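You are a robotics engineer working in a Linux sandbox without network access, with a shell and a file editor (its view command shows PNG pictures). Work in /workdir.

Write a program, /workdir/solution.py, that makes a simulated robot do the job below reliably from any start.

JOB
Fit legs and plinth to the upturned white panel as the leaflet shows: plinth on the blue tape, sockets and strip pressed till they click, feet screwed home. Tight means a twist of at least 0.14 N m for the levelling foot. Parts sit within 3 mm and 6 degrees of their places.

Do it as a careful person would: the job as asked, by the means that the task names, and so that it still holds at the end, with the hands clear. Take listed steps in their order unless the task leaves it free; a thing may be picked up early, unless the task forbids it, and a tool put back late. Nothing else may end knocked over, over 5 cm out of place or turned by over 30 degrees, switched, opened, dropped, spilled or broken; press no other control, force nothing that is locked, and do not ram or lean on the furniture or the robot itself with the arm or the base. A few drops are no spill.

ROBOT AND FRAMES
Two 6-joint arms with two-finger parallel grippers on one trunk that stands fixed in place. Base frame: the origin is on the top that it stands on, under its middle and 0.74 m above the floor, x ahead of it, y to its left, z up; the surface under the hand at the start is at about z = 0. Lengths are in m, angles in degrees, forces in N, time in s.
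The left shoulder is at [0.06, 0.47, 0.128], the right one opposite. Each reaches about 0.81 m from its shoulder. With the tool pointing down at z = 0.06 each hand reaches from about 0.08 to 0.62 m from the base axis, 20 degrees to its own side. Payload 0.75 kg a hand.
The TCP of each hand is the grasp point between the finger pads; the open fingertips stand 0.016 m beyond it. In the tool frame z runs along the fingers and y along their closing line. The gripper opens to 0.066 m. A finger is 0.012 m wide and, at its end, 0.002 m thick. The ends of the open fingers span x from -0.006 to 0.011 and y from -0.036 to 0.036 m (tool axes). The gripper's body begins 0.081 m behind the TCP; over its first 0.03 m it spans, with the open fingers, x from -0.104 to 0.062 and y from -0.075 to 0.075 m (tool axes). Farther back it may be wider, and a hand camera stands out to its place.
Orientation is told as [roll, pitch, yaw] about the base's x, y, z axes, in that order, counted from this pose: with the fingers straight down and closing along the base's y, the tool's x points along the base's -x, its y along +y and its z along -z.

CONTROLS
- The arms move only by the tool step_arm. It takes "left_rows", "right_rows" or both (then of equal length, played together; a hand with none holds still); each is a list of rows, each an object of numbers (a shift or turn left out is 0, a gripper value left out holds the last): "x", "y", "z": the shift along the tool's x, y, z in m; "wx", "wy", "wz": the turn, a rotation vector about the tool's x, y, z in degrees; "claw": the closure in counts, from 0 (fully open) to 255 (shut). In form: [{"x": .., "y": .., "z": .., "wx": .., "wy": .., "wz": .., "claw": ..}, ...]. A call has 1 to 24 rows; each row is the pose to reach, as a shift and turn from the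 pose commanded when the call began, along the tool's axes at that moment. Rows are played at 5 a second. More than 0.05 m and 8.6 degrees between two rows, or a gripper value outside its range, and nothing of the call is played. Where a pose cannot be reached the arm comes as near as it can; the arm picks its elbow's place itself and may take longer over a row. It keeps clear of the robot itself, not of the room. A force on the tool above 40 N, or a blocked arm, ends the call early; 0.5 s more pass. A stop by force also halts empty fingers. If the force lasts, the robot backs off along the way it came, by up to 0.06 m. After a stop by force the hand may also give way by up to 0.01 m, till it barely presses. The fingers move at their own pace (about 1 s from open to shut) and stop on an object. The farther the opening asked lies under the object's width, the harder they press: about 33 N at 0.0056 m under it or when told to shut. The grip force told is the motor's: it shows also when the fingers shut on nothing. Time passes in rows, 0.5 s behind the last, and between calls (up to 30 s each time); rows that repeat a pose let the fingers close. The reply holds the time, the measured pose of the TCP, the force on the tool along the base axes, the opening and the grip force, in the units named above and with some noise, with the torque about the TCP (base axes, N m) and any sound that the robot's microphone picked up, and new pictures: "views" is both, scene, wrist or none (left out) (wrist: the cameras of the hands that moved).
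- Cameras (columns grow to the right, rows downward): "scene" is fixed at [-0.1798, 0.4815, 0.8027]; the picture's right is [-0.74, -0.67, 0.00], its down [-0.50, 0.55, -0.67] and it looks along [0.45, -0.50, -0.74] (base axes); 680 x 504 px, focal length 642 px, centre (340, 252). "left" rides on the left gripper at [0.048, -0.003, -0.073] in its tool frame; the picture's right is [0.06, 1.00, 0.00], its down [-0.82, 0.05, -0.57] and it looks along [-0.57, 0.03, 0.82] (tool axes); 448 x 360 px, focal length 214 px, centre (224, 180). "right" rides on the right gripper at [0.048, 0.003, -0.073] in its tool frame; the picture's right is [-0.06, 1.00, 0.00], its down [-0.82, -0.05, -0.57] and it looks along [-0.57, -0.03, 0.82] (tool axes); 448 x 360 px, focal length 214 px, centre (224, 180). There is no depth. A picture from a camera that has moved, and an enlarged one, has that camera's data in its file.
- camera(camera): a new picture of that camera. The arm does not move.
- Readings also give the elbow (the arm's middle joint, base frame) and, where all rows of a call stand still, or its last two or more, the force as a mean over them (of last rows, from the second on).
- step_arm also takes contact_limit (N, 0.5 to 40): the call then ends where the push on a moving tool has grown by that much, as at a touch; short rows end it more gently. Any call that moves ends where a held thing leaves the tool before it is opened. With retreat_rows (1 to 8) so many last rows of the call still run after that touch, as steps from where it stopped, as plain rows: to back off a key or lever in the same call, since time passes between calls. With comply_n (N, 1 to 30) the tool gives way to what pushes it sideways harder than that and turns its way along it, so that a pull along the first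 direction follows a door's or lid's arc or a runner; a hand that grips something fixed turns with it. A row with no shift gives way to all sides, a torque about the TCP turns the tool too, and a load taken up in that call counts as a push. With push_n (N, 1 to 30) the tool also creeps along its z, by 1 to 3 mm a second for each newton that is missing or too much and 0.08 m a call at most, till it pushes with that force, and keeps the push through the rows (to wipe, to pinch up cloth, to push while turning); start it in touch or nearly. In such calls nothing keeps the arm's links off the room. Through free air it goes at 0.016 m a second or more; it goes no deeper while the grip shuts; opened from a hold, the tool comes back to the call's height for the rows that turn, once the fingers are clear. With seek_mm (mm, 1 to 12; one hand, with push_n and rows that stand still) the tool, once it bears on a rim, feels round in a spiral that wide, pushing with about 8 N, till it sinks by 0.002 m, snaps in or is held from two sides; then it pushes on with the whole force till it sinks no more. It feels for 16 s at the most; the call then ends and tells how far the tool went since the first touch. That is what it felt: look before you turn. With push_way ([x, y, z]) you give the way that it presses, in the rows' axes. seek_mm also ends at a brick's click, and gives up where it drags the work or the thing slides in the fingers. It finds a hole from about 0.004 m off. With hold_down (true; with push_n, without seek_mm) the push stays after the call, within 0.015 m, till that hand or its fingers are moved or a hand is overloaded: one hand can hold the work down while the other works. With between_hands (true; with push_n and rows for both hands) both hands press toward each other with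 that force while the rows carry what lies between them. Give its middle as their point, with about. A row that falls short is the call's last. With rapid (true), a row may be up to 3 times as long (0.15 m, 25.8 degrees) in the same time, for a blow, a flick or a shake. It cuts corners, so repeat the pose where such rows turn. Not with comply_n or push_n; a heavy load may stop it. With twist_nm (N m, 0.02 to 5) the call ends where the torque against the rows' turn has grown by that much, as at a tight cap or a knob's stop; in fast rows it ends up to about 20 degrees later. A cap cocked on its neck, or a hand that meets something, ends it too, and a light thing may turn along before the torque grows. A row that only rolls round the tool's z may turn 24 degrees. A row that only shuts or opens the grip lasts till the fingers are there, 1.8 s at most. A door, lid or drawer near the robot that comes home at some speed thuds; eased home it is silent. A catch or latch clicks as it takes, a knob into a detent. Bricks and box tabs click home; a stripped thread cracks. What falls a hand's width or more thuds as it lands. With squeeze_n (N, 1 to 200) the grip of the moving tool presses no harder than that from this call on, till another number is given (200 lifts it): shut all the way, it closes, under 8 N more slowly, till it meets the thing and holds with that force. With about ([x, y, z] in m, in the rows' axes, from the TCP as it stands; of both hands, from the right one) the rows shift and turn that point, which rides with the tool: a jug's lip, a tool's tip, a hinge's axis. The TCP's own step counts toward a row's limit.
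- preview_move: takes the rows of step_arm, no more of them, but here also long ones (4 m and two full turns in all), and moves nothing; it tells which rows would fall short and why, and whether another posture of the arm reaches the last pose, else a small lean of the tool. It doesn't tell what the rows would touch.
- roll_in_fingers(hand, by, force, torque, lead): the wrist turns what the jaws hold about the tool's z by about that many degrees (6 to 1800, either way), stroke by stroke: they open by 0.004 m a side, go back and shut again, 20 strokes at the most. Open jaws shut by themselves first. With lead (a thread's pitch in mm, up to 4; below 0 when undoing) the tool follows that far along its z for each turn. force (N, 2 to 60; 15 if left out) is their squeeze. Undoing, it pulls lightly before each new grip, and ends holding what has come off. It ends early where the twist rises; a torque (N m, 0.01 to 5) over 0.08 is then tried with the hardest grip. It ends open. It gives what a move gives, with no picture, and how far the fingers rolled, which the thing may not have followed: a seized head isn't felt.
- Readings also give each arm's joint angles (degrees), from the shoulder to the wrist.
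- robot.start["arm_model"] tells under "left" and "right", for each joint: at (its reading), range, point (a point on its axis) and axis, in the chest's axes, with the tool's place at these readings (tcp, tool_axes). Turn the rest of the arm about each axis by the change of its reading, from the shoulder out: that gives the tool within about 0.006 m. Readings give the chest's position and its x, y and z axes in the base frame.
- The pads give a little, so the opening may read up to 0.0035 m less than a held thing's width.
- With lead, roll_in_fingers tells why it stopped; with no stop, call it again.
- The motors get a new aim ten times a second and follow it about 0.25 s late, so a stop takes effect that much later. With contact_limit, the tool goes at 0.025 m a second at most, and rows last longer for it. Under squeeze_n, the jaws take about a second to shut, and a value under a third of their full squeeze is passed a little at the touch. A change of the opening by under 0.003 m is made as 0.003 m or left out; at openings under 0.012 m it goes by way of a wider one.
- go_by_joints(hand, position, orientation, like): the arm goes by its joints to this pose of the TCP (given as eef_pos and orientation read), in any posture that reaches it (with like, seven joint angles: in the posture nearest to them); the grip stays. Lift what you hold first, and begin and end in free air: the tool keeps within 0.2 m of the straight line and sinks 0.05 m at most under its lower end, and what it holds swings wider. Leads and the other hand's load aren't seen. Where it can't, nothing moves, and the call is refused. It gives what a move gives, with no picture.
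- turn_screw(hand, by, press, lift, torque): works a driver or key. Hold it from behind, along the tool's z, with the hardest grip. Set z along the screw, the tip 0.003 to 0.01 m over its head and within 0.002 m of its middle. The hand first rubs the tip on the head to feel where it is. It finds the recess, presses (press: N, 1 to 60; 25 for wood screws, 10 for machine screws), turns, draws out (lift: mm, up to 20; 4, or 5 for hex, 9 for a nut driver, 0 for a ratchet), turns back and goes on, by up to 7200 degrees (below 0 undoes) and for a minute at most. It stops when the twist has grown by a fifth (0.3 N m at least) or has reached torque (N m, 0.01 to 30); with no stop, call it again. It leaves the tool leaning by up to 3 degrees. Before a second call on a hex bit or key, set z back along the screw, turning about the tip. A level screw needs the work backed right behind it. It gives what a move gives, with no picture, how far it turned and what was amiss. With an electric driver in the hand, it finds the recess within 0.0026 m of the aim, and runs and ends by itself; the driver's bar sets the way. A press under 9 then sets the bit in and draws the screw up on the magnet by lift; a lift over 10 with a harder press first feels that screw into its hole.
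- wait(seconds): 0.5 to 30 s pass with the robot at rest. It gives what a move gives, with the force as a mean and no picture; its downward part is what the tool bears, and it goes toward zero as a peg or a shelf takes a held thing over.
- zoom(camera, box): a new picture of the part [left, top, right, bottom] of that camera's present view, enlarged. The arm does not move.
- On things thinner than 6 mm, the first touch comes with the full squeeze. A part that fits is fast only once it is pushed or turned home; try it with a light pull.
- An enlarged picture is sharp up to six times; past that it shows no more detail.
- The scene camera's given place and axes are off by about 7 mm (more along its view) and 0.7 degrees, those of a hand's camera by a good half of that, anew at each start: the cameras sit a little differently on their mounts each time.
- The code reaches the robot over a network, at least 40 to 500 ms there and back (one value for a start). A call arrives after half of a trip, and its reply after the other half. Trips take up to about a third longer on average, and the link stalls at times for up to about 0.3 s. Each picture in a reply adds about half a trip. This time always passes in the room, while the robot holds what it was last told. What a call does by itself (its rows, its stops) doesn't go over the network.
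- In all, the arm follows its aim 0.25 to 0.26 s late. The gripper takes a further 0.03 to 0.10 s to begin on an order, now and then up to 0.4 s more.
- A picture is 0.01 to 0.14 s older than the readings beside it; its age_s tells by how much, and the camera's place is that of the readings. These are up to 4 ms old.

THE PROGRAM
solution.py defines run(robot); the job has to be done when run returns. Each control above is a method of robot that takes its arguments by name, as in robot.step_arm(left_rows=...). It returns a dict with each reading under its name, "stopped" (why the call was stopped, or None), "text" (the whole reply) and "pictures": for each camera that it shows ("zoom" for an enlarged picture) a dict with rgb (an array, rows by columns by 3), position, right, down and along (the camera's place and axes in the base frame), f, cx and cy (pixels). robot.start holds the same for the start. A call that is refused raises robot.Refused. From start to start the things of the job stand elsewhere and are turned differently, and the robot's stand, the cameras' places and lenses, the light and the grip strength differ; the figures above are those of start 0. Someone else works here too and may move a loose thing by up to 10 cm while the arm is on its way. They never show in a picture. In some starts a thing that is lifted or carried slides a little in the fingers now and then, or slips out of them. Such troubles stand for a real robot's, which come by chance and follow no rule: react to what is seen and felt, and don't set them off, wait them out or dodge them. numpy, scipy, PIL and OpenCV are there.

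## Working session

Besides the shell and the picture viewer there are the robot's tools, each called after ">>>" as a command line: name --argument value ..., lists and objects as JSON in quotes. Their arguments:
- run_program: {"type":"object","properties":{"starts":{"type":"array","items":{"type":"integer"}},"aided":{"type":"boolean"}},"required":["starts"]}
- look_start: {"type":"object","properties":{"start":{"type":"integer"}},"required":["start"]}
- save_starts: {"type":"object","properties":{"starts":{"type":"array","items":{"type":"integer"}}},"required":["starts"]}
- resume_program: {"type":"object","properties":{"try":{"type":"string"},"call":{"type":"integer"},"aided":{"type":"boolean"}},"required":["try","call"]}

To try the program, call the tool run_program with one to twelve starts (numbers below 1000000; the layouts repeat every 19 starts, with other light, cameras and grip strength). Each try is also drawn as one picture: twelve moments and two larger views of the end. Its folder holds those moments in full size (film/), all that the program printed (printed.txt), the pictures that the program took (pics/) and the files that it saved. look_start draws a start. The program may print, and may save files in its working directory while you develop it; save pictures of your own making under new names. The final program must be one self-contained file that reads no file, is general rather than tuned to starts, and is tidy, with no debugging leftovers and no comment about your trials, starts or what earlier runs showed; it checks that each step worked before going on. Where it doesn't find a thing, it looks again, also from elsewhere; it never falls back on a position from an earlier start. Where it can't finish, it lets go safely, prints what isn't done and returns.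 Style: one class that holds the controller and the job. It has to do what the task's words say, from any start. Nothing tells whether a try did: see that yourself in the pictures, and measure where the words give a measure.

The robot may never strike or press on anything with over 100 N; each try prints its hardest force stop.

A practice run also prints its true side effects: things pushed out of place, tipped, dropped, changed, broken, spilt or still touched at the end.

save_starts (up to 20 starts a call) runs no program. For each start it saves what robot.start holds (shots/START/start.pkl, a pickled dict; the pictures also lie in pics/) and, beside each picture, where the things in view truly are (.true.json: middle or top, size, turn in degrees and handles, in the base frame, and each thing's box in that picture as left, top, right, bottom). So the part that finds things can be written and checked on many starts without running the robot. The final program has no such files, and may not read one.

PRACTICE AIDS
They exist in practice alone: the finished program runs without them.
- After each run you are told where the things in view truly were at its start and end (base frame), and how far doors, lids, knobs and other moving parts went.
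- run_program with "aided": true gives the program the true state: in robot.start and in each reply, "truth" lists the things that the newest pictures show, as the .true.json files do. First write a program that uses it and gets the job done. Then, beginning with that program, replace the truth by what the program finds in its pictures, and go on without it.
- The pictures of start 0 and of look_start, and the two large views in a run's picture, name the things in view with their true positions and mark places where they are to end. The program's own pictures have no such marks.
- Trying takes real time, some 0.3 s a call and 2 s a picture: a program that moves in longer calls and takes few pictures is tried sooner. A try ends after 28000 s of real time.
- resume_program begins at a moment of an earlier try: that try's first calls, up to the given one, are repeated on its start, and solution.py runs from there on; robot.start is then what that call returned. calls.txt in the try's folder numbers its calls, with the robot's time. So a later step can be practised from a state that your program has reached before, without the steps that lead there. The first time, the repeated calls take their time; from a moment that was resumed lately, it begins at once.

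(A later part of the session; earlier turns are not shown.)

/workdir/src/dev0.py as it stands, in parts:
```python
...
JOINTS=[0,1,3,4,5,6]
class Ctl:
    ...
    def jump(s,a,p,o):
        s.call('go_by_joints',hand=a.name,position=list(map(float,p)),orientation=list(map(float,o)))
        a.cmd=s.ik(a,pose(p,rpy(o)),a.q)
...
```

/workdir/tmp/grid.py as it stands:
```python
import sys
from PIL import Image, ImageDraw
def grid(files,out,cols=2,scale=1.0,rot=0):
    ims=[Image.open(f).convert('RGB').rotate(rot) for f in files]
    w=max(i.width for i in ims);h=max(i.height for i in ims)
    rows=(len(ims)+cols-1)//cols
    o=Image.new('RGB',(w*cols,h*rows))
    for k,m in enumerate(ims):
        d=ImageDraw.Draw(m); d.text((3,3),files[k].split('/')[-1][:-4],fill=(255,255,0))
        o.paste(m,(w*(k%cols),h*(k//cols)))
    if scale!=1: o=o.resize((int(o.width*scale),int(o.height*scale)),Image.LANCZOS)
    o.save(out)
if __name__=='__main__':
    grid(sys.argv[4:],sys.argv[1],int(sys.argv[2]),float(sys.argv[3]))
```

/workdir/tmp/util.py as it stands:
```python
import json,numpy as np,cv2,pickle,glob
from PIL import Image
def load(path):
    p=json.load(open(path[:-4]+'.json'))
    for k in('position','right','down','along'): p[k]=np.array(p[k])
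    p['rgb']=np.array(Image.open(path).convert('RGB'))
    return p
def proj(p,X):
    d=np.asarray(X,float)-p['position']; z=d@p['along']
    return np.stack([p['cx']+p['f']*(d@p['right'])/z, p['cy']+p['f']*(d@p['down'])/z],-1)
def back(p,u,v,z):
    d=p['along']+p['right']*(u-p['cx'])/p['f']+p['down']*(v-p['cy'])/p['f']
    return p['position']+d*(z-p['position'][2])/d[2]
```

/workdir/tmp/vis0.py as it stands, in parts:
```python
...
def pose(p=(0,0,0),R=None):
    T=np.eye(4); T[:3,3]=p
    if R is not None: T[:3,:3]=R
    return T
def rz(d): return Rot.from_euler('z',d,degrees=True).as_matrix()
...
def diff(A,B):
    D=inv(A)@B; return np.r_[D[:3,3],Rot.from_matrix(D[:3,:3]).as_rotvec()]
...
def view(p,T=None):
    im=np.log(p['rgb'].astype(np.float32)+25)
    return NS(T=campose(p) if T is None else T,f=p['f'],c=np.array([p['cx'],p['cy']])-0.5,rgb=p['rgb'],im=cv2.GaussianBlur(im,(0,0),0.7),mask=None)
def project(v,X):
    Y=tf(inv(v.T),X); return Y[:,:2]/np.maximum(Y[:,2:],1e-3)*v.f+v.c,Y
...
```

View /workdir/start0/pics/000_scene.png

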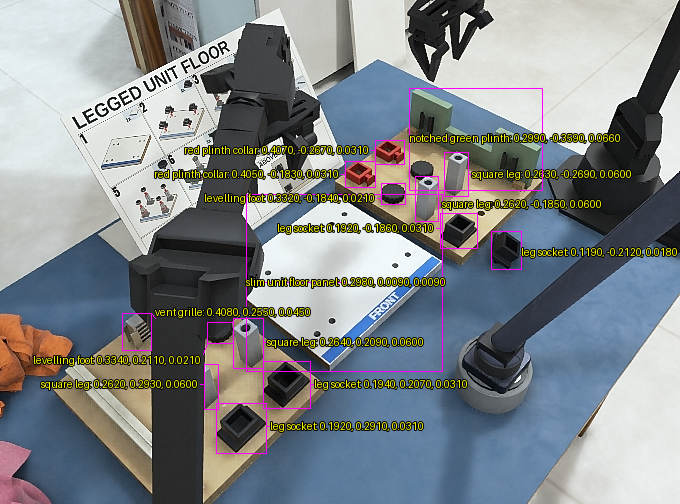

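```bash
cd /workdir && cat tmp/f1.py tmp/f2.py tmp/pfit.py tmp/kin2.py; cat shots/0/pics/*scene*.true.json | head -60; python3 -c "
import pickle
s=pickle.load(open('shots/0/start.pkl','rb'));print(s.keys());print(s['arm_model']['right'])"
```

```text
from pfit import *
# panel
log=pickle.load(open('runs/005_start2/log.pkl','rb'))
ps=[r['pictures']['right'] for n,k,r,c,l in log if r.get('pictures') and 'right' in r['pictures']]
G=cv2.dilate((np.median([p['rgb'].max(2) for p in ps],0)<70).astype(np.uint8),np.ones((7,7)))>0
def panel(hx=90,yf=70,yb=70,d=16,r=5,t1=103,W=120,noblocks=False):
    E=[line((-132,-W,0),(132,-W,0),n=30),line((-132,W,0),(132,W,0),n=30),line((-132,-W,0),(-132,W,0),n=30),line((132,-W,0),(132,W,0),n=30),line((-130,-t1,0),(130,-t1,0),n=30)]+[circ(sx*(hx+e),y,0,r,12) for sx in(-1,1) for y in(-yf,yb) for e in(-d,d)]
    return NS(edges=np.vstack(E),blocks=[] if noblocks else [box(-132,132,-120,120,-18,0)])
vs=[view(ps[i]) for i in(0,1,2,7,11,12,13)]
for v in vs: v.mask=G
Ts=[fit([v],panel(),pose([0.366,0.0,0.018],rz(88)),[.01,.01,.01,.04,.04,.04],reaches=(0.012,0.008,0.006,0.004,0.003,0.002,0.002,0.002)).T for v in vs]
pfit(panel,dict(hx=90,yf=70,yb=70,d=16,r=5,t1=103),['hx','yf','yb','d','r','t1'],vs,Ts,np.array([.01,.01,.01,.04,.04,.04]),reaches=(0.003,0.002,0.002))
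# collar: origin centre of underside, tongue toward -y
def collar(i=12.6,nw=4,ny=28,hw=10,hy=31,cz=14,cw=7,nz=18,o=18,noblocks=False):
    E=[rect(-o,o,-o,o,18),rect(-o,o,-o,o,0),rect(-i,i,-i,i,18),rect(-i,i,-i,i,0)]+[line((s*nw,-18,nz),(s*nw,-ny,nz)) for s in(-1,1)]
    for y in(-ny,-hy):
        c=[(-hw,y,0),(hw,y,0),(hw,y,cz),(cw,y,18),(-cw,y,18),(-hw,y,cz)]
        E+=[line(c[k],c[(k+1)%6]) for k in range(6)]
    B=[] if noblocks else [box(-o,o,i,o,0,18),box(-o,o,-o,-i,0,18),box(i,o,-o,o,0,18),box(-o,-i,-o,o,0,18),box(-nw,nw,-ny,-18,0,nz),hull([(x,y,z) for y in(-ny,-hy) for x,z in[(-hw,0),(hw,0),(hw,cz),(cw,18),(-cw,18),(-hw,cz)]])]
    return NS(edges=np.vstack(E),blocks=B)
vs=[V('runs/009_start2/pics/019_zoom.png'),V('runs/009_start2/pics/024_zoom.png'),V('runs/004_start2/pics/012_zoom.png')]
T=pose([0.457,-0.18,0.022],rz(-89))
X=[(18,-18,18),(-18,-18,18),(-18,18,18),(18,18,18)]
Ts=[pnp(vs[0],X,(np.array([(149,622),(331,616),(329,793),(162,798)])-[0,414])/1.15,T),pnp(vs[1],X,(np.array([(690,632),(828,627),(825,714),(702,719)])-[515,414])/1.15,T),pnp(vs[2],X,np.array([(222,201),(126,176),(151,80),(251,106)]),T)]
Ts=[fit([v],collar(),T,[.005]*3+[.05]*3,reaches=(0.002,0.001,0.001)).T for v,T in zip(vs,Ts)]
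P,Ts=pfit(collar,dict(i=12.6,nw=4,ny=28,hw=10,hy=31,cz=14,cw=7,nz=18),['i','nw','ny','hw','hy','cz','cw','nz'],vs,Ts,np.array([.005]*3+[.05]*3))
A=(vs,collar(**P),Ts)
def plinth(t=16,nx=50,nz=44,rx=90,ro=14,ri=11,rg=5,z0=18,z1=66,lz=22,ld=3,noblocks=False):
    E=[]; B=[]
    for y in(-t/2,t/2):
        c=[(-132,y,0),(132,y,0),(132,y,88),(nx,y,88),(nx,y,nz),(-nx,y,nz),(-nx,y,88),(-132,y,88)]
        E+=[line(c[k],c[(k+1)%8],n=20) for k in range(8)]
    E+=[line((x,-t/2,z),(x,t/2,z)) for x,y,z in c]
    y1=24-t/2
    bs=[(-132,132,-t/2,t/2,0,nz),(nx,132,-t/2,t/2,0,88),(-132,-nx,-t/2,t/2,0,88)]
    for sx in(-1,1):
        for s in(-1,1):
            a=sorted([sx*rx+s*ro,sx*rx+s*ri]); b=sorted([sx*rx+s*ri,sx*rx+s*rg])
            for q in((*a,t/2,y1,z0,z1),(*b,y1-ld,y1,lz,z1)): bs.append(q); E.append(boxe(*q))
    return NS(edges=np.vstack(E),blocks=[] if noblocks else [box(*q) for q in bs])
vs=[V(f'runs/009_start2/pics/{k}_zoom.png') for k in('006','010','015','030')]
T=pose([0.344,-0.359,0.022],rz(1))
Ts=[pnp(vs[0],[(76,8,66),(104,8,66),(76,16,66),(104,16,66),(50,8,44)],np.array([(184,273),(340,269),(183,232),(340,228),(60,263)])/1.15,T),
 pnp(vs[1],[(76,16,66),(104,16,66),(132,8,0),(50,8,44)],(np.array([(726,307),(834,307),(926,122),(633,263)])-[515,0])/1.15,T),
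 pnp(vs[2],[(50,8,44),(50,8,88),(50,-8,88),(50,-8,44),(132,8,0)],(np.array([(1155,203),(1134,345),(1106,374),(1130,236),(1368,254)])-[1030,0])/1.15,T),
 pnp(vs[3],[(-132,8,88),(132,8,88),(-50,8,44),(50,8,44),(132,8,0)],(np.array([(1141,580),(1445,576),(1241,546),(1341,544),(1418,521)])-[1030,414])/1.15,T)]
Ts=[fit([v],plinth(),T,[.005]*3+[.05]*3,reaches=(0.003,0.002,0.001)).T for v,T in zip(vs,Ts)]
P0=dict(t=16,nx=50,nz=44,rx=90,ro=14,ri=11,rg=5,z0=18,z1=66,lz=22,ld=3)
P,Ts=pfit(plinth,P0,list(P0),vs,Ts,np.array([.005]*3+[.05]*3),reaches=(0.004,0.003,0.002,0.001,0.0008),psig=3)
show(A[0],A[1],A[2],'tmp/b.png'); show(vs[:3],plinth(**P),Ts,'tmp/c.png')
Image.fromarray(np.vstack([np.array(Image.open(f'tmp/{k}.png')) for k in 'bc'])).save('tmp/a.png')
from pfit import *
def plinth(t=16,nx=50,nz=43,rx=90,ro=14,ri=11,rg=5,z0=21,z1=57,lz=24,ld=3,noblocks=False):
    E=[]; B=[]
    for y in(-t/2,t/2):
        c=[(-132,y,0),(132,y,0),(132,y,88),(nx,y,88),(nx,y,nz),(-nx,y,nz),(-nx,y,88),(-132,y,88)]
        E+=[line(c[k],c[(k+1)%8],n=20) for k in range(8)]
    E+=[line((x,-t/2,z),(x,t/2,z)) for x,y,z in c]
    y1=24-t/2
    bs=[(-132,132,-t/2,t/2,0,nz),(nx,132,-t/2,t/2,0,88),(-132,-nx,-t/2,t/2,0,88)]
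    for sx in(-1,1):
        for s in(-1,1):
            a=sorted([sx*rx+s*ro,sx*rx+s*ri]); b=sorted([sx*rx+s*ri,sx*rx+s*rg])
            for q in((*a,t/2,y1,z0,z1),(*b,y1-ld,y1,lz,z1)): bs.append(q); E.append(boxe(*q))
    return NS(edges=np.vstack(E),blocks=[] if noblocks else [box(*q) for q in bs])
vs=[V(f'runs/009_start2/pics/{k}_zoom.png') for k in('006','010','015','030')]
T=pose([0.344,-0.359,0.022],rz(1))
Ts=[pnp(vs[0],[(76,8,57),(104,8,57),(76,16,57),(104,16,57),(50,8,43)],np.array([(184,273),(340,269),(183,232),(340,228),(60,263)])/1.15,T),
 pnp(vs[1],[(76,16,57),(104,16,57),(132,8,0),(50,8,43)],(np.array([(726,307),(834,307),(926,122),(633,263)])-[515,0])/1.15,T),
 pnp(vs[2],[(50,8,43),(50,8,88),(50,-8,88),(50,-8,43),(132,8,0)],(np.array([(1155,203),(1134,345),(1106,374),(1130,236),(1368,254)])-[1030,0])/1.15,T),
 pnp(vs[3],[(-132,8,88),(132,8,88),(-50,8,43),(50,8,43),(132,8,0)],(np.array([(1141,580),(1445,576),(1241,546),(1341,544),(1418,521)])-[1030,414])/1.15,T)]
Ts=[fit([v],plinth(),T,[.005]*3+[.05]*3,reaches=(0.003,0.002,0.001)).T for v,T in zip(vs,Ts)]
P0=dict(t=16,nx=50,nz=43,rx=90,ro=14,ri=11,rg=5,z0=21,z1=57,lz=24,ld=3)
P,Ts=pfit(plinth,P0,list(P0),vs,Ts,np.array([.005]*3+[.05]*3),reaches=(0.002,0.002,0.001,0.001,0.0008),psig=3)
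show(vs[:3],plinth(**P),Ts,'tmp/c.png')

def socket(b=17,i=12.6,m=14,fz=6,fl=4,cz=2,pr=4.6,px=16,noblocks=False):
    E=[boxe(-27,27,-19,19,0,fz),rect(-b,b,-b,b,28),rect(-b,b,-b,b,fz),rect(-m,m,-m,m,28),rect(-i,i,-i,i,28-cz),rect(-i,i,-i,i,fl)]+[line((x,y,fz),(x,y,28)) for x in(-b,b) for y in(-b,b)]
    B=[] if noblocks else [box(-27,27,-19,19,0,fl),box(-b,b,i,b,0,28-cz),box(-b,b,-b,-i,0,28-cz),box(i,b,-b,b,0,28-cz),box(-b,-i,-b,b,0,28-cz),box(-b,b,m,b,0,28),box(-b,b,-b,-m,0,28),box(m,b,-b,b,0,28),box(-b,-m,-b,b,0,28),box(-27,-i,-19,19,0,fz),box(i,27,-19,19,0,fz),box(-27,27,-19,-i,0,fz),box(-27,27,i,19,0,fz)]
    return NS(edges=np.vstack(E),blocks=B)
k=448*4/1500
vs=[V('runs/006_start18/pics/018_zoom.png'),V('runs/006_start3/pics/010_zoom.png'),V('runs/004_start2/pics/011_zoom.png'),V('runs/006_start1/pics/018_zoom.png')]
Ts=[pnp(vs[0],[(27,19,0),(-27,19,0),(17,17,28),(-17,17,28),(17,17,6)],(np.array([(1316,643),(1245,803),(1373,727),(1332,820),(1322,700)])-[1125,602.5])*k,pose([0.167,-0.327,0.019],rz(-137+0)@Rot.from_euler('x',93,degrees=True).as_matrix())),
 pnp(vs[1],[(17,17,28),(-17,17,28),(-17,-17,28),(17,-17,28),(27,19,6)],(np.array([(996,1015),(884,1015),(887,1126),(993,1126),(1021,998)])-[750,904])*k,pose([0.173,-0.235,0.01],rz(156))),
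 pnp(vs[2],[(17,17,28),(-17,17,28),(-17,-17,28),(17,-17,28),(27,-19,6)],(np.array([(1010,735),(912,711),(878,805),(978,831),(1016,860)])-[680,504]),pose([0.23,0.227,0.022],rz(-89))),
]
vs=vs[:3]
Ts=[fit([v],socket(),T,[.005]*3+[.05]*3,reaches=(0.003,0.002,0.001)).T for v,T in zip(vs,Ts)]
P0=dict(b=17,i=12.6,m=14,fz=6,fl=4,cz=2)
P,Ts=pfit(socket,P0,list(P0),vs,Ts,np.array([.005]*3+[.05]*3),psig=3)
show(vs,socket(**P),Ts,'tmp/b.png')
Image.fromarray(np.vstack([np.array(Image.open(f'tmp/{k}.png')) for k in 'bc'])).save('tmp/a.png')
import sys; sys.path.insert(0,'/workdir/tmp')
import vis0
from vis0 import *
import util,glob,pickle
from PIL import Image
from scipy.optimize import least_squares
np.set_printoptions(precision=2,suppress=True,linewidth=160)
def line(a,b,step=2.0,trim=1.0,n=9):
    a,b=np.array(a,float),np.array(b,float); L=np.linalg.norm(b-a)
    t=(b-a)/L; s=np.linspace(0.12*L,0.88*L,n)
    return np.c_[(a+s[:,None]*t)*MM,np.tile(t,(n,1))]
vis0.line=line
def pfit(make,P0,free,views,Ts,sig,reaches=(0.002,0.0012,0.0008,0.0006),psig=1.5):
    P=dict(P0); Ts=[T.copy() for T in Ts]; T0=[T.copy() for T in Ts]
    for reach in reaches:
        sh=make(**P); ms=[measure(v,sh,T,reach) for v,T in zip(views,Ts)]
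        def res(x):
            Q=dict(P); Q.update(zip(free,x)); E=make(**Q,noblocks=True).edges; o=[(x[:len(free)]-[P0[k] for k in free])/psig*0.3]
            for k,(v,T,m) in enumerate(zip(views,Ts,ms)):
                Tn=bump(T,x[len(free)+6*k:][:6]*1e-3); u,_=project(v,tf(Tn,E[m.i,:3]))
                o.append(((m.q-u)*m.n).sum(1)*np.sqrt(m.w)); o.append(diff(T0[k],Tn)/sig*0.5)
            return np.concatenate(o)
        s=least_squares(res,np.r_[[P[k] for k in free],np.zeros(6*len(Ts))],loss='cauchy',f_scale=0.7,max_nfev=12)
        P.update(zip(free,s.x)); Ts=[bump(T,s.x[len(free)+6*k:][:6]*1e-3) for k,T in enumerate(Ts)]
    print({k:round(float(P[k]),2) for k in free},'median res',np.median(np.abs(s.fun)).round(2))
    return P,Ts
def show(views,sh,Ts,out,cols=3,scale=1.15):
    ims=[cv2.resize(draw(v,[(sh,T)]),(int(448*scale),int(360*scale)),interpolation=cv2.INTER_AREA) for v,T in zip(views,Ts)]
    while len(ims)%cols: ims.append(0*ims[0])
    Image.fromarray(np.vstack([np.hstack(ims[i:i+cols]) for i in range(0,len(ims),cols)])).save(out)
def V(path): return view(util.load(path))
def pnp(v,X,U,T):
    X=np.array(X)*MM
    s=least_squares(lambda d:np.r_[(project(v,tf(bump(T,d),X))[0]-U).ravel(),d[3:]*20,d[:3]*50],np.zeros(6)); return bump(T,s.x)
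import sys; sys.path.insert(0,'/workdir/tmp')
from vis0 import *
import pickle
from PIL import Image
np.set_printoptions(precision=2,suppress=True,linewidth=160)
log=pickle.load(open('runs/005_start2/log.pkl','rb'))
views=[(r['pictures']['right'],r) for n,k,r,c,l in log if r.get('pictures') and 'right' in r['pictures']]
# panel frame: x long side, tape at -y, origin top centre
E=[rect(-132,132,-120,120,0,step=5)]+[circ(sx*(90+d),sy*70,0,5,12) for sx in(-1,1) for sy in(-1,1) for d in(-16,16)]
panel=NS(edges=np.vstack(E),blocks=[box(-132,132,-120,120,-18,0)])
Tp=pose([0.358,0.010,0.018],rz(90))
G=np.median([p['rgb'].max(2) for p,r in views],0)<70
G=cv2.dilate(G.astype(np.uint8),np.ones((7,7)))>0
out=[];data=[]
for p,r in views:
    v=view(p); v.mask=G
    f=fit([v],panel,pose([0.366,0.0,0.018],rz(88)),[.01,.01,.01,.04,.04,.04],reaches=(0.012,0.008,0.006,0.004,0.003,0.002,0.002,0.002))
    true=Tp@inv(f.T)@v.T
    d=np.r_[true[:3,3]-v.T[:3,3],Rot.from_matrix(true[:3,:3]@v.T[:3,:3].T).as_rotvec()]
    print(np.array(r['right_joint angles']),d[:3]*1000,np.degrees(d[3:]),np.sqrt(np.diag(f.cov))*[1e3,1e3,1e3,57,57,57],(np.abs(f.res)<0.5).mean().round(2))
    out.append(draw(v,[(panel,f.T)]))
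    data.append((r['right_joint angles'],v.T,true))
Image.fromarray(np.hstack([out[0],out[7]])).save('tmp/a.png')
from scipy.optimize import least_squares
st=pickle.load(open('shots/2/start.pkl','rb')); am=st['arm_model']['right']
idx=[0,1,3,4,5,6]
def fk(q):
    T=np.eye(4)
    for k,j in enumerate(idx):
        a=np.array(am['axis'][j]); a/=np.linalg.norm(a); c=np.array(am['point'][j])+[0,0,.128]
        R=Rot.from_rotvec(a*np.radians(q[k]-am['at'][j])).as_matrix(); T=T@pose(c-R@c,R)
    return T@pose(np.array(am['tcp'])+[0,0,.128],Rot.from_matrix(np.array(am['tool_axes']).T).as_matrix())
R0=np.diag([-1.,1,-1])
def rpy(o): return Rot.from_euler('xyz',o,degrees=True).as_matrix()@R0
print('fk check')
for p,r in views[:6]:
    d=diff(fk(np.array(r['right_joint angles'])[idx]),pose(r['right_eef_pos'],rpy(r['right_orientation']))); print(d[:3]*1000,np.degrees(d[3:]))
def resid(x,pr=True):
    o=[]
    for q,Tc,true in data:
        q=np.array(q)[idx]; A=fk(q); B=fk(q+x[:6])
        P=pose(x[12:15]*1e-3,rz(x[15]))@bump(B@inv(A)@Tc,np.r_[x[6:9]*1e-3,np.radians(x[9:12])])
        d=diff(P,true); o.append(np.r_[d[:3]*1000/0.5,np.degrees(d[3:])/0.2])
    return np.r_[np.concatenate(o),x[:6]/2,x[6:9]/3,x[9:12]/0.4,x[12:15]/0.5,x[15]/0.3] if pr else np.array(o)
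s=least_squares(resid,np.zeros(16)); print(s.x); print(resid(s.x,False)*[.5,.5,.5,.2,.2,.2])
def ik(T,q):
    return least_squares(lambda q:diff(fk(q),T)*[1e3,1e3,1e3,57,57,57],q).x
print('friction')
qp=None
for n,k,r,c,l in log[2:]:
    if n!='step_arm': continue
    q=np.array(r['right_joint angles'])[idx]; q=ik(pose(r['right_eef_pos'],rpy(r['right_orientation'])),q); qc=ik(pose(*c['right']),q)
    print(q-qc,'  dq',None if qp is None else qc-qp); qp=qc
print('STIFF')
def jac(q):
    T=fk(q); J=[]
    for k in range(6):
        d=np.zeros(6); d[k]=1e-3; B=fk(q+d)
        J.append(np.r_[B[:3,3]-T[:3,3],Rot.from_matrix(B[:3,:3]@T[:3,:3].T).as_rotvec()]/np.radians(1e-3))
    return np.array(J).T
Es=[];Ts=[]
for n,k,r,c,l in log[2:]:
    if n!='step_arm': continue
    q=np.array(r['right_joint angles'])[idx]; q=ik(pose(r['right_eef_pos'],rpy(r['right_orientation'])),q); qc=ik(pose(*c['right']),q)
    Es.append(q-qc); Ts.append(jac(q).T@np.r_[r['right_contact_force'],r['right_torque']])
Es=np.array(Es);Ts=np.array(Ts)
for j in range(6):
    a,b=np.polyfit(Es[:,j],Ts[:,j],1); print(j,'Nm/deg',a,'Nm/rad',a*57.3,'centre',-b/a,'res',np.std(Ts[:,j]-a*Es[:,j]-b))
print(np.c_[Es[:16],Ts[:16]])
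print(am)
print('LS')
D=[]
for n,k,r,c,l in log[2:]:
    if n!='step_arm': continue
    q=np.array(r['right_joint angles'])[idx]; q=ik(pose(r['right_eef_pos'],rpy(r['right_orientation'])),q); qc=ik(pose(*c['right']),q)
    D.append((jac(q),np.radians(q-qc),np.array(r['right_contact_force']),np.array(r['right_torque'])))
for mode in('pos','pos3',0.02,0.05,0.1,0.2):
    A=[];b=[]
    for J,e,F,M in D:
        if mode=='pos': P=np.linalg.pinv(J[:3].T)
        elif mode=='pos3': P=np.c_[np.linalg.inv(J[:3,:3].T),np.zeros((3,3))]
        else: P=np.linalg.solve(J@J.T+mode**2*np.eye(6),J)[:3]
        A.append(np.c_[P*e,P[:,1:3]]); b.append(F)
    A=np.vstack(A); b=np.concatenate(b); x=np.linalg.lstsq(A,b,rcond=None)[0]; print(mode,x,np.std(A@x-b))
{"time_s": 0.0, "things": [{"name": "slim unit floor panel", "centre": [0.298, 0.009, 0.009], "size": [0.264, 0.24, 0.018], "yaw": -90.0, "tilt": 0, "foot_top_z": [0.0, 0.018], "box": [246, 194, 442, 371]}, {"name": "square leg", "centre": [0.264, 0.209, 0.06], "size": [0.024, 0.024, 0.075], "yaw": -89.0, "tilt": 0, "foot_top_z": [0.022, 0.097], "box": [233, 318, 263, 368]}, {"name": "square leg", "centre": [0.262, -0.185, 0.06], "size": [0.024, 0.024, 0.075], "yaw": -89.0, "tilt": 0, "foot_top_z": [0.022, 0.097], "box": [415, 176, 438, 221]}, {"name": "square leg", "centre": [0.262, 0.293, 0.06], "size": [0.024, 0.024, 0.075], "yaw": -89.0, "tilt": 0, "foot_top_z": [0.022, 0.097], "box": [204, 364, 218, 409]}, {"name": "square leg", "centre": [0.263, -0.269, 0.06], "size": [0.024, 0.024, 0.075], "yaw": -89.0, "tilt": 0, "foot_top_z": [0.022, 0.097], "box": [444, 152, 468, 196]}, {"name": "red plinth collar", "centre": [0.405, -0.183, 0.031], "size": [0.036, 0.049, 0.018], "yaw": -89.0, "tilt": 0, "foot_top_z": [0.022, 0.04], "box":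 [345, 161, 375, 187]}, {"name": "red plinth collar", "centre": [0.407, -0.267, 0.031], "size": [0.036, 0.049, 0.018], "yaw": -89.0, "tilt": 0, "foot_top_z": [0.022, 0.04], "box": [375, 140, 404, 164]}, {"name": "notched green plinth", "centre": [0.299, -0.359, 0.066], "size": [0.264, 0.024, 0.088], "yaw": 1.0, "tilt": 0, "foot_top_z": [0.022, 0.11], "box": [409, 88, 542, 190]}, {"name": "vent grille", "centre": [0.408, 0.255, 0.045], "size": [0.112, 0.021, 0.045], "yaw": -89.0, "tilt": 0, "foot_top_z": [0.022, 0.067], "box": [122, 313, 151, 350]}, {"name": "leg socket", "centre": [0.194, 0.207, 0.031], "size": [0.054, 0.038, 0.038], "yaw": -89.0, "tilt": 0, "foot_top_z": [0.012, 0.05], "box": [263, 361, 310, 408]}, {"name": "levelling foot", "centre": [0.334, 0.211, 0.021], "size": [0.042, 0.042, 0.03], "yaw": -89.0, "tilt": 0, "foot_top_z": [0.006, 0.036], "box": [207, 322, 233, 343]}, {"name": "leg socket", "centre": [0.192, -0.186, 0.031], "size": [0.054, 0.038, 0.038], "yaw": -89.0, "tilt": 0, "foot_top_z": [0.012, 0.05], "box": [440, 213, 477, 248]}, {"name": "levelling foot", "centre": [0.332, -0.184, 0.021], "size": [0.042, 0.042, 0.03], "yaw": -89.0, "tilt": 0, "foot_top_z": [0.006, 0.036], "box": [381, 183, 405, 204]}, {"name": "leg socket", "centre": [0.192, 0.291, 0.031], "size": [0.054, 0.038, 0.038], "yaw": -89.0, "tilt": 0, "foot_top_z": [0.012, 0.05], "box": [216, 403, 266, 453]}, {"name": "levelling foot", "centre": [0.332, 0.295, 0.021], "size": [0.042, 0.042, 0.03], "yaw": -89.0, "tilt": 0, "foot_top_z": [0.006, 0.036]}, {"name": "leg socket", "centre": [0.119, -0.212, 0.018], "size": [0.054, 0.038, 0.038], "yaw": -61.0, "tilt": 33, "foot_top_z": [-0.008, 0.044], "box": [491, 231, 521, 269]}]}dict_keys(['stopped', 'text', 'time', 'left_eef_pos', 'left_orientation',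 'left_contact_force', 'left_torque', 'left_grip_width', 'left_finger_force', 'left_joint angles', 'left_elbow', 'right_eef_pos', 'right_orientation', 'right_contact_force', 'right_torque', 'right_grip_width', 'right_finger_force', 'right_joint angles', 'right_elbow', 'chest position', 'chest axes', 'pictures', 'arm_model'])
{'at': [48.96, -3.02, 0.0, 79.37, 0.09, 104.14, 48.83], 'range': [[-175.0, 175.0], [-104.0, 70.0], [0.0, 0.0], [2.0, 178.0], [-175.0, 175.0], [-105.0, 126.0], [-175.0, 175.0]], 'point': [[0.06, -0.47, -0.048], [0.06, -0.47, 0.0], [0.06, -0.47, 0.0], [0.0887, -0.4371, 0.3028], [0.2163, -0.2905, 0.35], [0.28, -0.2172, 0.3736], [0.2793, -0.2177, 0.2688]], 'axis': [[0.0, 0.0, 1.0], [-0.7543, 0.6565, 0.0], [0.0, 0.0, 0.0], [-0.7543, 0.6565, 0.0], [0.638, 0.733, 0.236], [-0.7546, 0.6562, 0.0016], [-0.0068, -0.0054, -1.0]], 'slides': [False, False, False, False, False, False, False], 'tcp': [0.2788, -0.2183, 0.1738], 'tool_axes': [[-1.0, -0.002, 0.006], [-0.002, 1.0, -0.0054], [-0.006, -0.0054, -1.0]]}
```

```bash
cd /workdir && ls runs/004_start2/pics runs/007_start2/pics runs/009_start2/pics | head -120; python3 tmp/grid.py tmp/a.png 3 1 runs/007_start2/pics/0{33,35,38,40,42}_right.png runs/007_start2/pics/043*.png
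```

```text
runs/004_start2/pics:
000_left.json
000_left.png
000_right.json
000_right.png
000_scene.json
000_scene.png
003_scene.json
003_scene.png
004_zoom.json
004_zoom.png
005_zoom.json
005_zoom.png
006_zoom.json
006_zoom.png
007_zoom.json
007_zoom.png
008_zoom.json
008_zoom.png
009_zoom.json
009_zoom.png
010_zoom.json
010_zoom.png
011_zoom.json
011_zoom.png
012_zoom.json
012_zoom.png
013_zoom.json
013_zoom.png
014_zoom.json
014_zoom.png
015_zoom.json
015_zoom.png

runs/007_start2/pics:
000_left.json
000_left.png
000_right.json
000_right.png
000_scene.json
000_scene.png
033_right.json
033_right.png
034_zoom.json
034_zoom.png
035_right.json
035_right.png
037_zoom.json
037_zoom.png
038_right.json
038_right.png
039_zoom.json
039_zoom.png
040_right.json
040_right.png
041_zoom.json
041_zoom.png
042_right.json
042_right.png
043_zoom.json
043_zoom.png
058_right.json
058_right.png

runs/009_start2/pics:
000_left.json
000_left.png
000_right.json
000_right.png
000_scene.json
000_scene.png
006_zoom.json
006_zoom.png
010_zoom.json
010_zoom.png
015_zoom.json
015_zoom.png
019_zoom.json
019_zoom.png
024_zoom.json
024_zoom.png
030_zoom.json
030_zoom.png
035_zoom.json
035_zoom.png
041_zoom.json
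041_zoom.png
046_zoom.json
046_zoom.png
```

View /workdir/tmp/a.png

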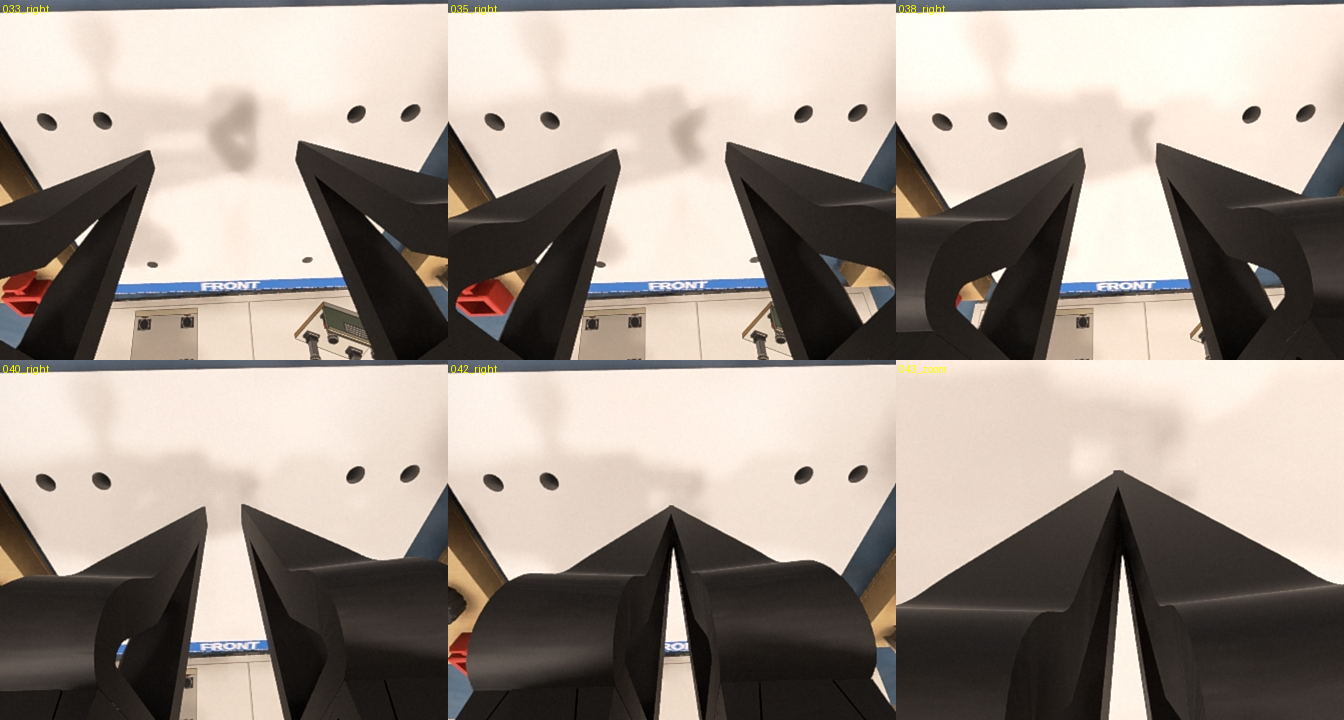

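```bash
cd /workdir && cat start0/pics/000_right.json; echo; cat > src/k0.py <<'EOF'
import pickle, time, os
np.set_printoptions(suppress=True,linewidth=200,precision=3)
FLIP=np.diag([-1.,1,-1]); JOINTS=[0,1,3,4,5,6]
FLANGE=np.array([[0,0,1.],[0,1,0],[-1,0,0]])
def rot(axis,a):
    a=np.asarray(a,float); R=np.zeros(a.shape+(3,3)); i,j=(axis+1)%3,(axis+2)%3
    R[...,axis,axis]=1; R[...,i,i]=R[...,j,j]=np.cos(a); R[...,j,i]=np.sin(a); R[...,i,j]=-np.sin(a); return R
def rpy(o): return Rot.from_euler('xyz',o,degrees=True).as_matrix()@FLIP
def make_arm(robot,h):
    m=robot.start['arm_model'][h]; P=np.array(m['point']); up=P[3]-P[1]
    return NS(name=h,shoulder=P[1]+[0,0,robot.start['chest position'][2]],upper=np.linalg.norm(up),bend=np.arctan2(up@rot(2,np.radians(m['at'][0]))[:,0],up[2])-np.radians(m['at'][1]),
       fore=np.linalg.norm(P[5]-P[3]),hand=np.linalg.norm(np.array(m['tcp'])-P[5]),limits=np.radians(m['range'])[JOINTS],cmd=None)
def fk(a,q):
    q=np.asarray(q); B=rot(2,q[...,0]); F=B@rot(1,q[...,1]+q[...,2]-np.pi/2)
    R=F@rot(0,q[...,3])@rot(1,q[...,4])@rot(0,q[...,5])@a.flange
    T=np.zeros(q.shape[:-1]+(4,4)); T[...,3,3]=1; T[...,:3,:3]=R
    T[...,:3,3]=a.shoulder+a.upper*(B@rot(1,q[...,1]+a.bend))[...,2]+a.fore*F[...,0]+a.hand*R[...,2]
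    return T
def ik(a,T):
    w=T[...,:3,3]-a.hand*T[...,:3,2]-a.shoulder; d=np.linalg.norm(w,axis=-1)
    with np.errstate(invalid='ignore'):
        inner=np.arccos((d*d-a.upper**2-a.fore**2)/(2*a.upper*a.fore))
    q1=np.arctan2(w[...,1],w[...,0]); q2=np.arccos(w[...,2]/d)-np.arctan2(a.fore*np.sin(inner),a.upper+a.fore*np.cos(inner))-a.bend; q3=inner+a.bend
    W=np.swapaxes(rot(2,q1)@rot(1,q2+q3-np.pi/2),-1,-2)@T[...,:3,:3]@a.flange.T
    return np.stack([q1,q2,q3,np.arctan2(W[...,1,0],-W[...,2,0]),np.arccos(np.clip(W[...,0,0],-1,1)),np.arctan2(W[...,0,1],W[...,0,2])],-1)
def jac(a,q):
    T=fk(a,q); return np.array([np.r_[B[:3,3]-T[:3,3],Rot.from_matrix(B[:3,:3]@T[:3,:3].T).as_rotvec()] for B in fk(a,q+1e-5*np.eye(6))]).T/1e-5
class Ctl:
    def __init__(s,robot):
        s.robot=robot; s.log=[]; s.arms={h:make_arm(robot,h) for h in('left','right')}
        for a in s.arms.values(): a.flange=rot(1,np.pi/2)@rot(2,np.pi)
        s.read(robot.start)
    def read(s,r):
        s.last=r
        for h,a in s.arms.items():
            q=np.radians(r[h+'_joint angles'])[JOINTS]; a.T=pose(r[h+'_eef_pos'],rpy(r[h+'_orientation'])); T=fk(a,q)
            e=np.r_[a.T[:3,3]-T[:3,3],Rot.from_matrix(a.T[:3,:3]@T[:3,:3].T).as_rotvec()]; w=np.array([8,8,8,1,1,1.])
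            J=jac(a,q)*w[:,None]; a.q=q+np.linalg.solve(J.T@J+np.eye(6),J.T@(w*e)); a.e=e
            a.F=np.array(r[h+'_contact_force']); a.width=r[h+'_grip_width']
    def call(s,name,**k):
        r=getattr(s.robot,name)(**k)
        if 'left_eef_pos' in r: s.read(r)
        s.log.append((name,k,dict(r),{h:(a.q.copy(),None if a.cmd is None else a.cmd.copy()) for h,a in s.arms.items()}))
        if r.get('stopped'): print('STOPPED',r['stopped'])
        return r
    def jump(s,a,T):
        o=Rot.from_matrix(T[:3,:3]@FLIP).as_euler('xyz',degrees=True); q=ik(a,T); old=a.cmd; a.cmd=q
        try: s.call('go_by_joints',hand=a.name,position=T[:3,3].tolist(),orientation=o.tolist(),like=np.insert(np.degrees(q),2,0).tolist())
        except s.robot.Refused: a.cmd=old; raise
    def play(s,a,qs,claw=None,**k):
        for i in range(0,len(qs),24):
            T0=fk(a,a.cmd); rows=[]
            for q in qs[i:i+24]:
                d=diff(T0,fk(a,q)); rows.append(dict(zip(['x','y','z','wx','wy','wz'],map(float,np.r_[d[:3],np.degrees(d[3:])]))))
                if claw is not None: rows[-1]['claw']=claw
            a.cmd=q; r=s.call('step_arm',**{a.name+'_rows':rows},**k)
        return r
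    def zoom(s,cam,u,v,z,W=448,H=360):
        w,h=W/z,H/z; l=int(np.clip(u-w/2,0,W-w)); t=int(np.clip(v-h/2,0,H-h))
        return s.call('zoom',camera=cam,box=[l,t,int(l+w),int(t+h)])['pictures']['zoom']
EOF
cat > tmp/t.py <<'EOF'
exec(open('tmp/vis0.py').read()); exec(open('src/k0.py').read())
for k in range(0,19,3):
    c=Ctl(NS(start=pickle.load(open(f'shots/{k}/start.pkl','rb'))))
    for a in c.arms.values(): print(a.shoulder,round(a.upper,5),round(np.degrees(a.bend),3),round(a.fore,5),round(a.hand,5),a.e[:3]*1000,np.degrees(a.e[3:]),np.degrees(ik(a,a.T)-a.q))
EOF
python3 tmp/t.py
```

```text
{"position": [0.2314, -0.2144, 0.375], "right": [0.0575, 0.9983, -0.0062], "down": [0.8209, -0.0437, 0.5694], "along": [0.5682, -0.0378, -0.822], "f": 214.2, "cx": 224.0, "cy": 180.0, "age_s": 0.032}
[0.06  0.47  0.128] 0.30586 -48.842 0.30002 0.19972 [ 173.141 -571.239  -68.342] [  1.481  -0.007 179.675] [-82.259 102.684 -98.125  56.266 -26.568 180.517]
[ 0.06  -0.47   0.128] 0.30593 11.225 0.29994 0.19981 [ 0.326 -0.256  0.385] [  1.1     0.964 179.871] [-15.293  -0.035   0.048   9.846  -0.065 -96.409]
[0.06  0.47  0.128] 0.30594 -53.542 0.29996 0.19982 [ 183.263 -568.734  -74.006] [  1.439   0.058 179.698] [ -84.954  107.538 -102.222   58.662  -26.382  179.934]
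[ 0.06  -0.47   0.128] 0.30594 11.23 0.29997 0.19981 [ 0.02  -0.036 -0.228] [  1.003   1.226 179.911] [-17.933  -0.047   0.017  12.793  -0.072 -97.798]
[0.06  0.47  0.128] 0.30586 -63.707 0.30006 0.19982 [ 168.059 -569.786  -47.249] [  1.044  -0.138 179.699] [-124.772  130.071 -108.048   61.439  -41.131  152.267]
[ 0.06  -0.47   0.128] 0.30591 11.222 0.29997 0.19971 [-0.427 -0.013  0.054] [  1.285   0.927 179.914] [-17.556  -0.045   0.014  11.881  -0.049 -97.515]
[0.06  0.47  0.128] 0.30587 -68.212 0.29996 0.19972 [ 174.724 -565.826  -49.459] [  1.039   0.021 179.799] [-129.539  134.443 -110.746   63.017  -41.985  150.58 ]
[ 0.06  -0.47   0.128] 0.30587 11.226 0.29994 0.19971 [ 0.293  0.005 -0.054] [  0.779   1.604 179.892] [-19.298  -0.059   0.053  15.988  -0.103 -99.002]
[0.06  0.47  0.128] 0.30582 -67.99 0.30006 0.19972 [ 174.015 -565.539  -49.185] [  1.267   0.004 179.798] [-129.41   134.216 -110.569   62.853  -41.829  150.617]
[ 0.06  -0.47   0.128] 0.30593 11.236 0.29991 0.19981 [-0.398  0.212 -0.001] [  -1.491   -0.658 -179.992] [  19.289   -0.01     0.008  -16.323   -0.005 -260.848]
[0.06  0.47  0.128] 0.30586 -74.694 0.3 0.19972 [ 183.67  -557.47   -51.292] [  1.392  -0.058 179.767] [-138.175  140.661 -114.447   64.807  -42.805  147.467]
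[ 0.06  -0.47   0.128] 0.30588 11.222 0.29999 0.19971 [-0.311  0.088  0.077] [  -1.26    -1.345 -179.98 ] [  15.499   -0.047    0.088  -14.167   -0.08  -262.936]
[0.06  0.47  0.128] 0.30586 -74.635 0.29999 0.19972 [ 183.893 -557.585  -51.677] [  1.258   0.009 179.798] [-137.879  140.609 -114.562   64.931  -42.685  147.639]
[ 0.06  -0.47   0.128] 0.3059 11.231 0.29996 0.19981 [-0.098  0.162  0.487] [  2.017   0.593 179.902] [-15.31   -0.029  -0.015  12.869  -0.038 -96.686]
```

```bash
cd /workdir && python3 -c "
import pickle
for k in (0,6):
    s=pickle.load(open(f'shots/{k}/start.pkl','rb'));print(s['arm_model']['left'],s['left_orientation'],s['left_eef_pos'])"
```

```text
{'at': [54.66, 31.72, 0.0, 46.37, 0.06, 102.67, 54.52], 'range': [[-175.0, 175.0], [-104.0, 70.0], [0.0, 0.0], [2.0, 178.0], [-175.0, 175.0], [-105.0, 126.0], [-175.0, 175.0]], 'point': [[0.06, 0.47, -0.048], [0.06, 0.47, 0.0], [0.06, 0.47, 0.0], [0.1805, 0.3, 0.2239], [0.2938, 0.1404, 0.2652], [0.3504, 0.0606, 0.2858], [0.3495, 0.0617, 0.1811]], 'axis': [[0.0, 0.0, -1.0], [0.8157, 0.5785, 0.0], [0.0, 0.0, 0.0], [0.8157, 0.5785, 0.0], [-0.566, 0.7981, -0.2064], [0.8158, 0.5783, -0.001], [0.0085, -0.0103, 0.9999]], 'slides': [False, False, False, False, False, False, False], 'tcp': [0.3487, 0.0626, 0.0861], 'tool_axes': [[-1.0, 0.0017, 0.0077], [0.0017, 0.9999, 0.0103], [-0.0077, 0.0103, -0.9999]]} [0.6, 0.4, -0.1] [0.3488, 0.0627, 0.2141]
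{'at': [62.95, 33.53, 0.0, 43.2, -0.01, 104.13, 62.84], 'range': [[-175.0, 175.0], [-104.0, 70.0], [0.0, 0.0], [2.0, 178.0], [-175.0, 175.0], [-105.0, 126.0], [-175.0, 175.0]], 'point': [[0.06, 0.47, -0.048], [0.06, 0.47, 0.0], [0.06, 0.47, 0.0], [0.1579, 0.2782, 0.2172], [0.2464, 0.1048, 0.2631], [0.2907, 0.0181, 0.2861], [0.29, 0.0195, 0.1813]], 'axis': [[0.0, 0.0, -1.0], [0.8906, 0.4547, 0.0], [0.0, 0.0, 0.0], [0.8906, 0.4547, 0.0], [-0.4426, 0.8669, -0.2295], [0.8906, 0.4548, 0.0002], [0.0067, -0.0134, 0.9999]], 'slides': [False, False, False, False, False, False, False], 'tcp': [0.2894, 0.0208, 0.0863], 'tool_axes': [[-1.0, 0.0011, 0.0059], [0.0012, 0.9999, 0.0134], [-0.0059, 0.0134, -0.9999]]} [0.8, 0.3, -0.1] [0.2895, 0.0208, 0.2143]
```

```bash
cd /workdir && python3 - <<'EOF'
s=open('src/k0.py').read()
s=s.replace("up=P[3]-P[1]\n","up=P[3]-P[1]; m1=m['axis'][0][2]; signs=np.array([m1,1,1,m1,1,m1])\n")
s=s.replace("np.radians(m['at'][0])","m1*np.radians(m['at'][0])").replace("return NS(name=h,","return NS(name=h,signs=signs,")
s=s.replace("a.flange=rot(1,np.pi/2)@rot(2,np.pi)","a.flange=rot(1,np.pi/2)")
s=s.replace("q=np.radians(r[h+'_joint angles'])[JOINTS];","q=np.radians(r[h+'_joint angles'])[JOINTS]*a.signs;")
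s=s.replace("np.insert(np.degrees(q),2,0)","np.insert(np.degrees(q*a.signs),2,0)")
open('src/k0.py','w').write(s)
EOF
python3 tmp/t.py | head -6
cat > src/exp.py <<'EOF'
def run(robot):
    s=Ctl(robot); L,R=s.arms['left'],s.arms['right']; D=np.degrees
    s.jump(L,pose([0.3,0.42,0.25],rpy([0,0,0]))); s.jump(R,pose([0.3,-0.3,0.25],rpy([0,0,0])))
    sc=robot.start['pictures']['scene']
    if abs(robot.start['right_eef_pos'][0]-0.2789)<0.001:
        al=np.array(sc['along']); z=-np.array(sc['right']); P=np.array([0.36,0.04,0.2])
        for ang in(0,90,180,270):
            y=Rot.from_rotvec(z*np.radians(ang)).apply(al); T=pose(P,np.c_[np.cross(y,z),y,z])
            try: s.jump(R,T)
            except Exception as e: print(e); continue
            u=project(view(sc),(P-0.07*z)[None])[0][0]; s.zoom('scene',u[0],u[1],2.2,680,504)
        s.jump(R,pose([0.3,-0.3,0.25],rpy([0,0,0])))
        def shot(a,X,yaw,tilt,back,z,side=0):
            Rm=rz(yaw)@rpy([0,-tilt,0]); cam=np.array([0.048,0,-0.073]); d=Rot.from_euler('y',-17,degrees=True).apply([0,0,1.])
            p=np.array(X)-Rm@(cam+d*back); print(p)
            try: s.jump(a,pose(np.r_[p[:2],max(p[2],0.17)],Rm)); s.jump(a,pose(p,Rm))
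            except Exception as e: print(e); return
            s.zoom(a.name,224+side,112,z); s.jump(a,pose(np.r_[p[:2],max(p[2],0.17)],Rm))
        shot(L,[0.3,0.385,0.03],0,-15,0.25,1)
        shot(L,[0.43,0.385,0.03],0,-15,0.15,3)
        shot(L,[0.43,0.385,0.03],0,-55,0.15,3)
        shot(L,[0.43,0.385,0.03],90,-55,0.15,3)
        shot(L,[0.43,0.385,0.03],40,-55,0.15,3)
        shot(L,[0.408,0.255,0.045],0,-55,0.17,1.6)
        shot(L,[0.408,0.255,0.045],0,15,0.17,1.6)
        shot(L,[0.408,0.21,0.045],-60,25,0.17,2.5)
        shot(L,[0.408,0.21,0.045],0,-15,0.15,3)
    else:
        rng=np.random.default_rng(0)
        for a,sg in((R,-1),(L,1)):
            for P in([0.22,0.2*sg,0.17],[0.3,0.1*sg,0.17],[0.4,0.08*sg,0.16],[0.2,0.4*sg,0.17]):
                T=pose(P,rpy([0,0,0])); s.jump(a,T); q=ik(a,T); print(a.name,P,'jump',D(a.q-q))
                for d in(1,-1,1,-1):
                    s.play(a,[q-d*np.radians(3),q]); print(d,D(a.q-q),a.F)
                dirn=np.sign(ik(a,pose(np.array(P)-[0,0,0.005],T[:3,:3]))-q+1e-9); dirn[[0,3,5]]=1; print('dir',dirn)
                band=np.radians([0.2,1,0.5,0.3,0.3,0.3]); bias=dirn*band-np.radians([0,1.3,0.42,0,0,0])
                for it in range(5):
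                    s.play(a,[q+bias-dirn*(2*band+np.radians(1)),q+bias-dirn*(2*band+np.radians(1)),q+bias]); e=a.q-q
                    print('  loop',D(e),(a.T[:3,3]-P)*1000); bias-=e
                s.call('wait',seconds=1); print('  wait1',D(a.q-q),(a.T[:3,3]-P)*1000)
                s.call('wait',seconds=3); print('  wait4',D(a.q-q),(a.T[:3,3]-P)*1000)
                for k in range(1,7):
                    P2=np.array(P)-[0,0,0.002*k]; q2=ik(a,pose(P2,T[:3,:3])); s.play(a,[q2+bias]); print('  down',D(a.q-q2),(a.T[:3,3]-P2)*1000)
            s.jump(a,pose([0.3,0.42*sg,0.25],rpy([0,0,0])))
    pickle.dump(s.log,open('log.pkl','wb'))
EOF
cat tmp/vis0.py src/k0.py src/exp.py > solution.py
```

```text
[0.06  0.47  0.128] 0.30586 11.223 0.30002 0.19972 [ 0.682  0.212 -0.04 ] [ 0.005 -0.144  0.118] [-0.02  -0.032  0.058  0.055 -0.058 -0.035]
[ 0.06  -0.47   0.128] 0.30593 11.225 0.29994 0.19981 [ 0.326 -0.256  0.385] [ 0.012 -0.102 -0.123] [ 0.015  0.001 -0.007 -0.029  0.003  0.042]
[0.06  0.47  0.128] 0.30594 11.226 0.29996 0.19982 [ 0.597 -0.021 -0.051] [-0.037 -0.117  0.097] [-0.012 -0.017  0.034  0.034 -0.043 -0.029]
[ 0.06  -0.47   0.128] 0.30594 11.23 0.29997 0.19981 [ 0.02  -0.036 -0.228] [-0.02  -0.039 -0.082] [ 0.022 -0.029  0.04  -0.027 -0.046  0.055]
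[0.06  0.47  0.128] 0.30586 11.224 0.30006 0.19982 [ 0.486  0.266 -0.238] [ 0.088 -0.066  0.097] [-0.016  0.014 -0.023  0.045  0.019 -0.028]
[ 0.06  -0.47   0.128] 0.30591 11.222 0.29997 0.19971 [-0.427 -0.013  0.054] [-0.011 -0.02  -0.079] [ 0.025 -0.035  0.042 -0.024 -0.036  0.068]
```

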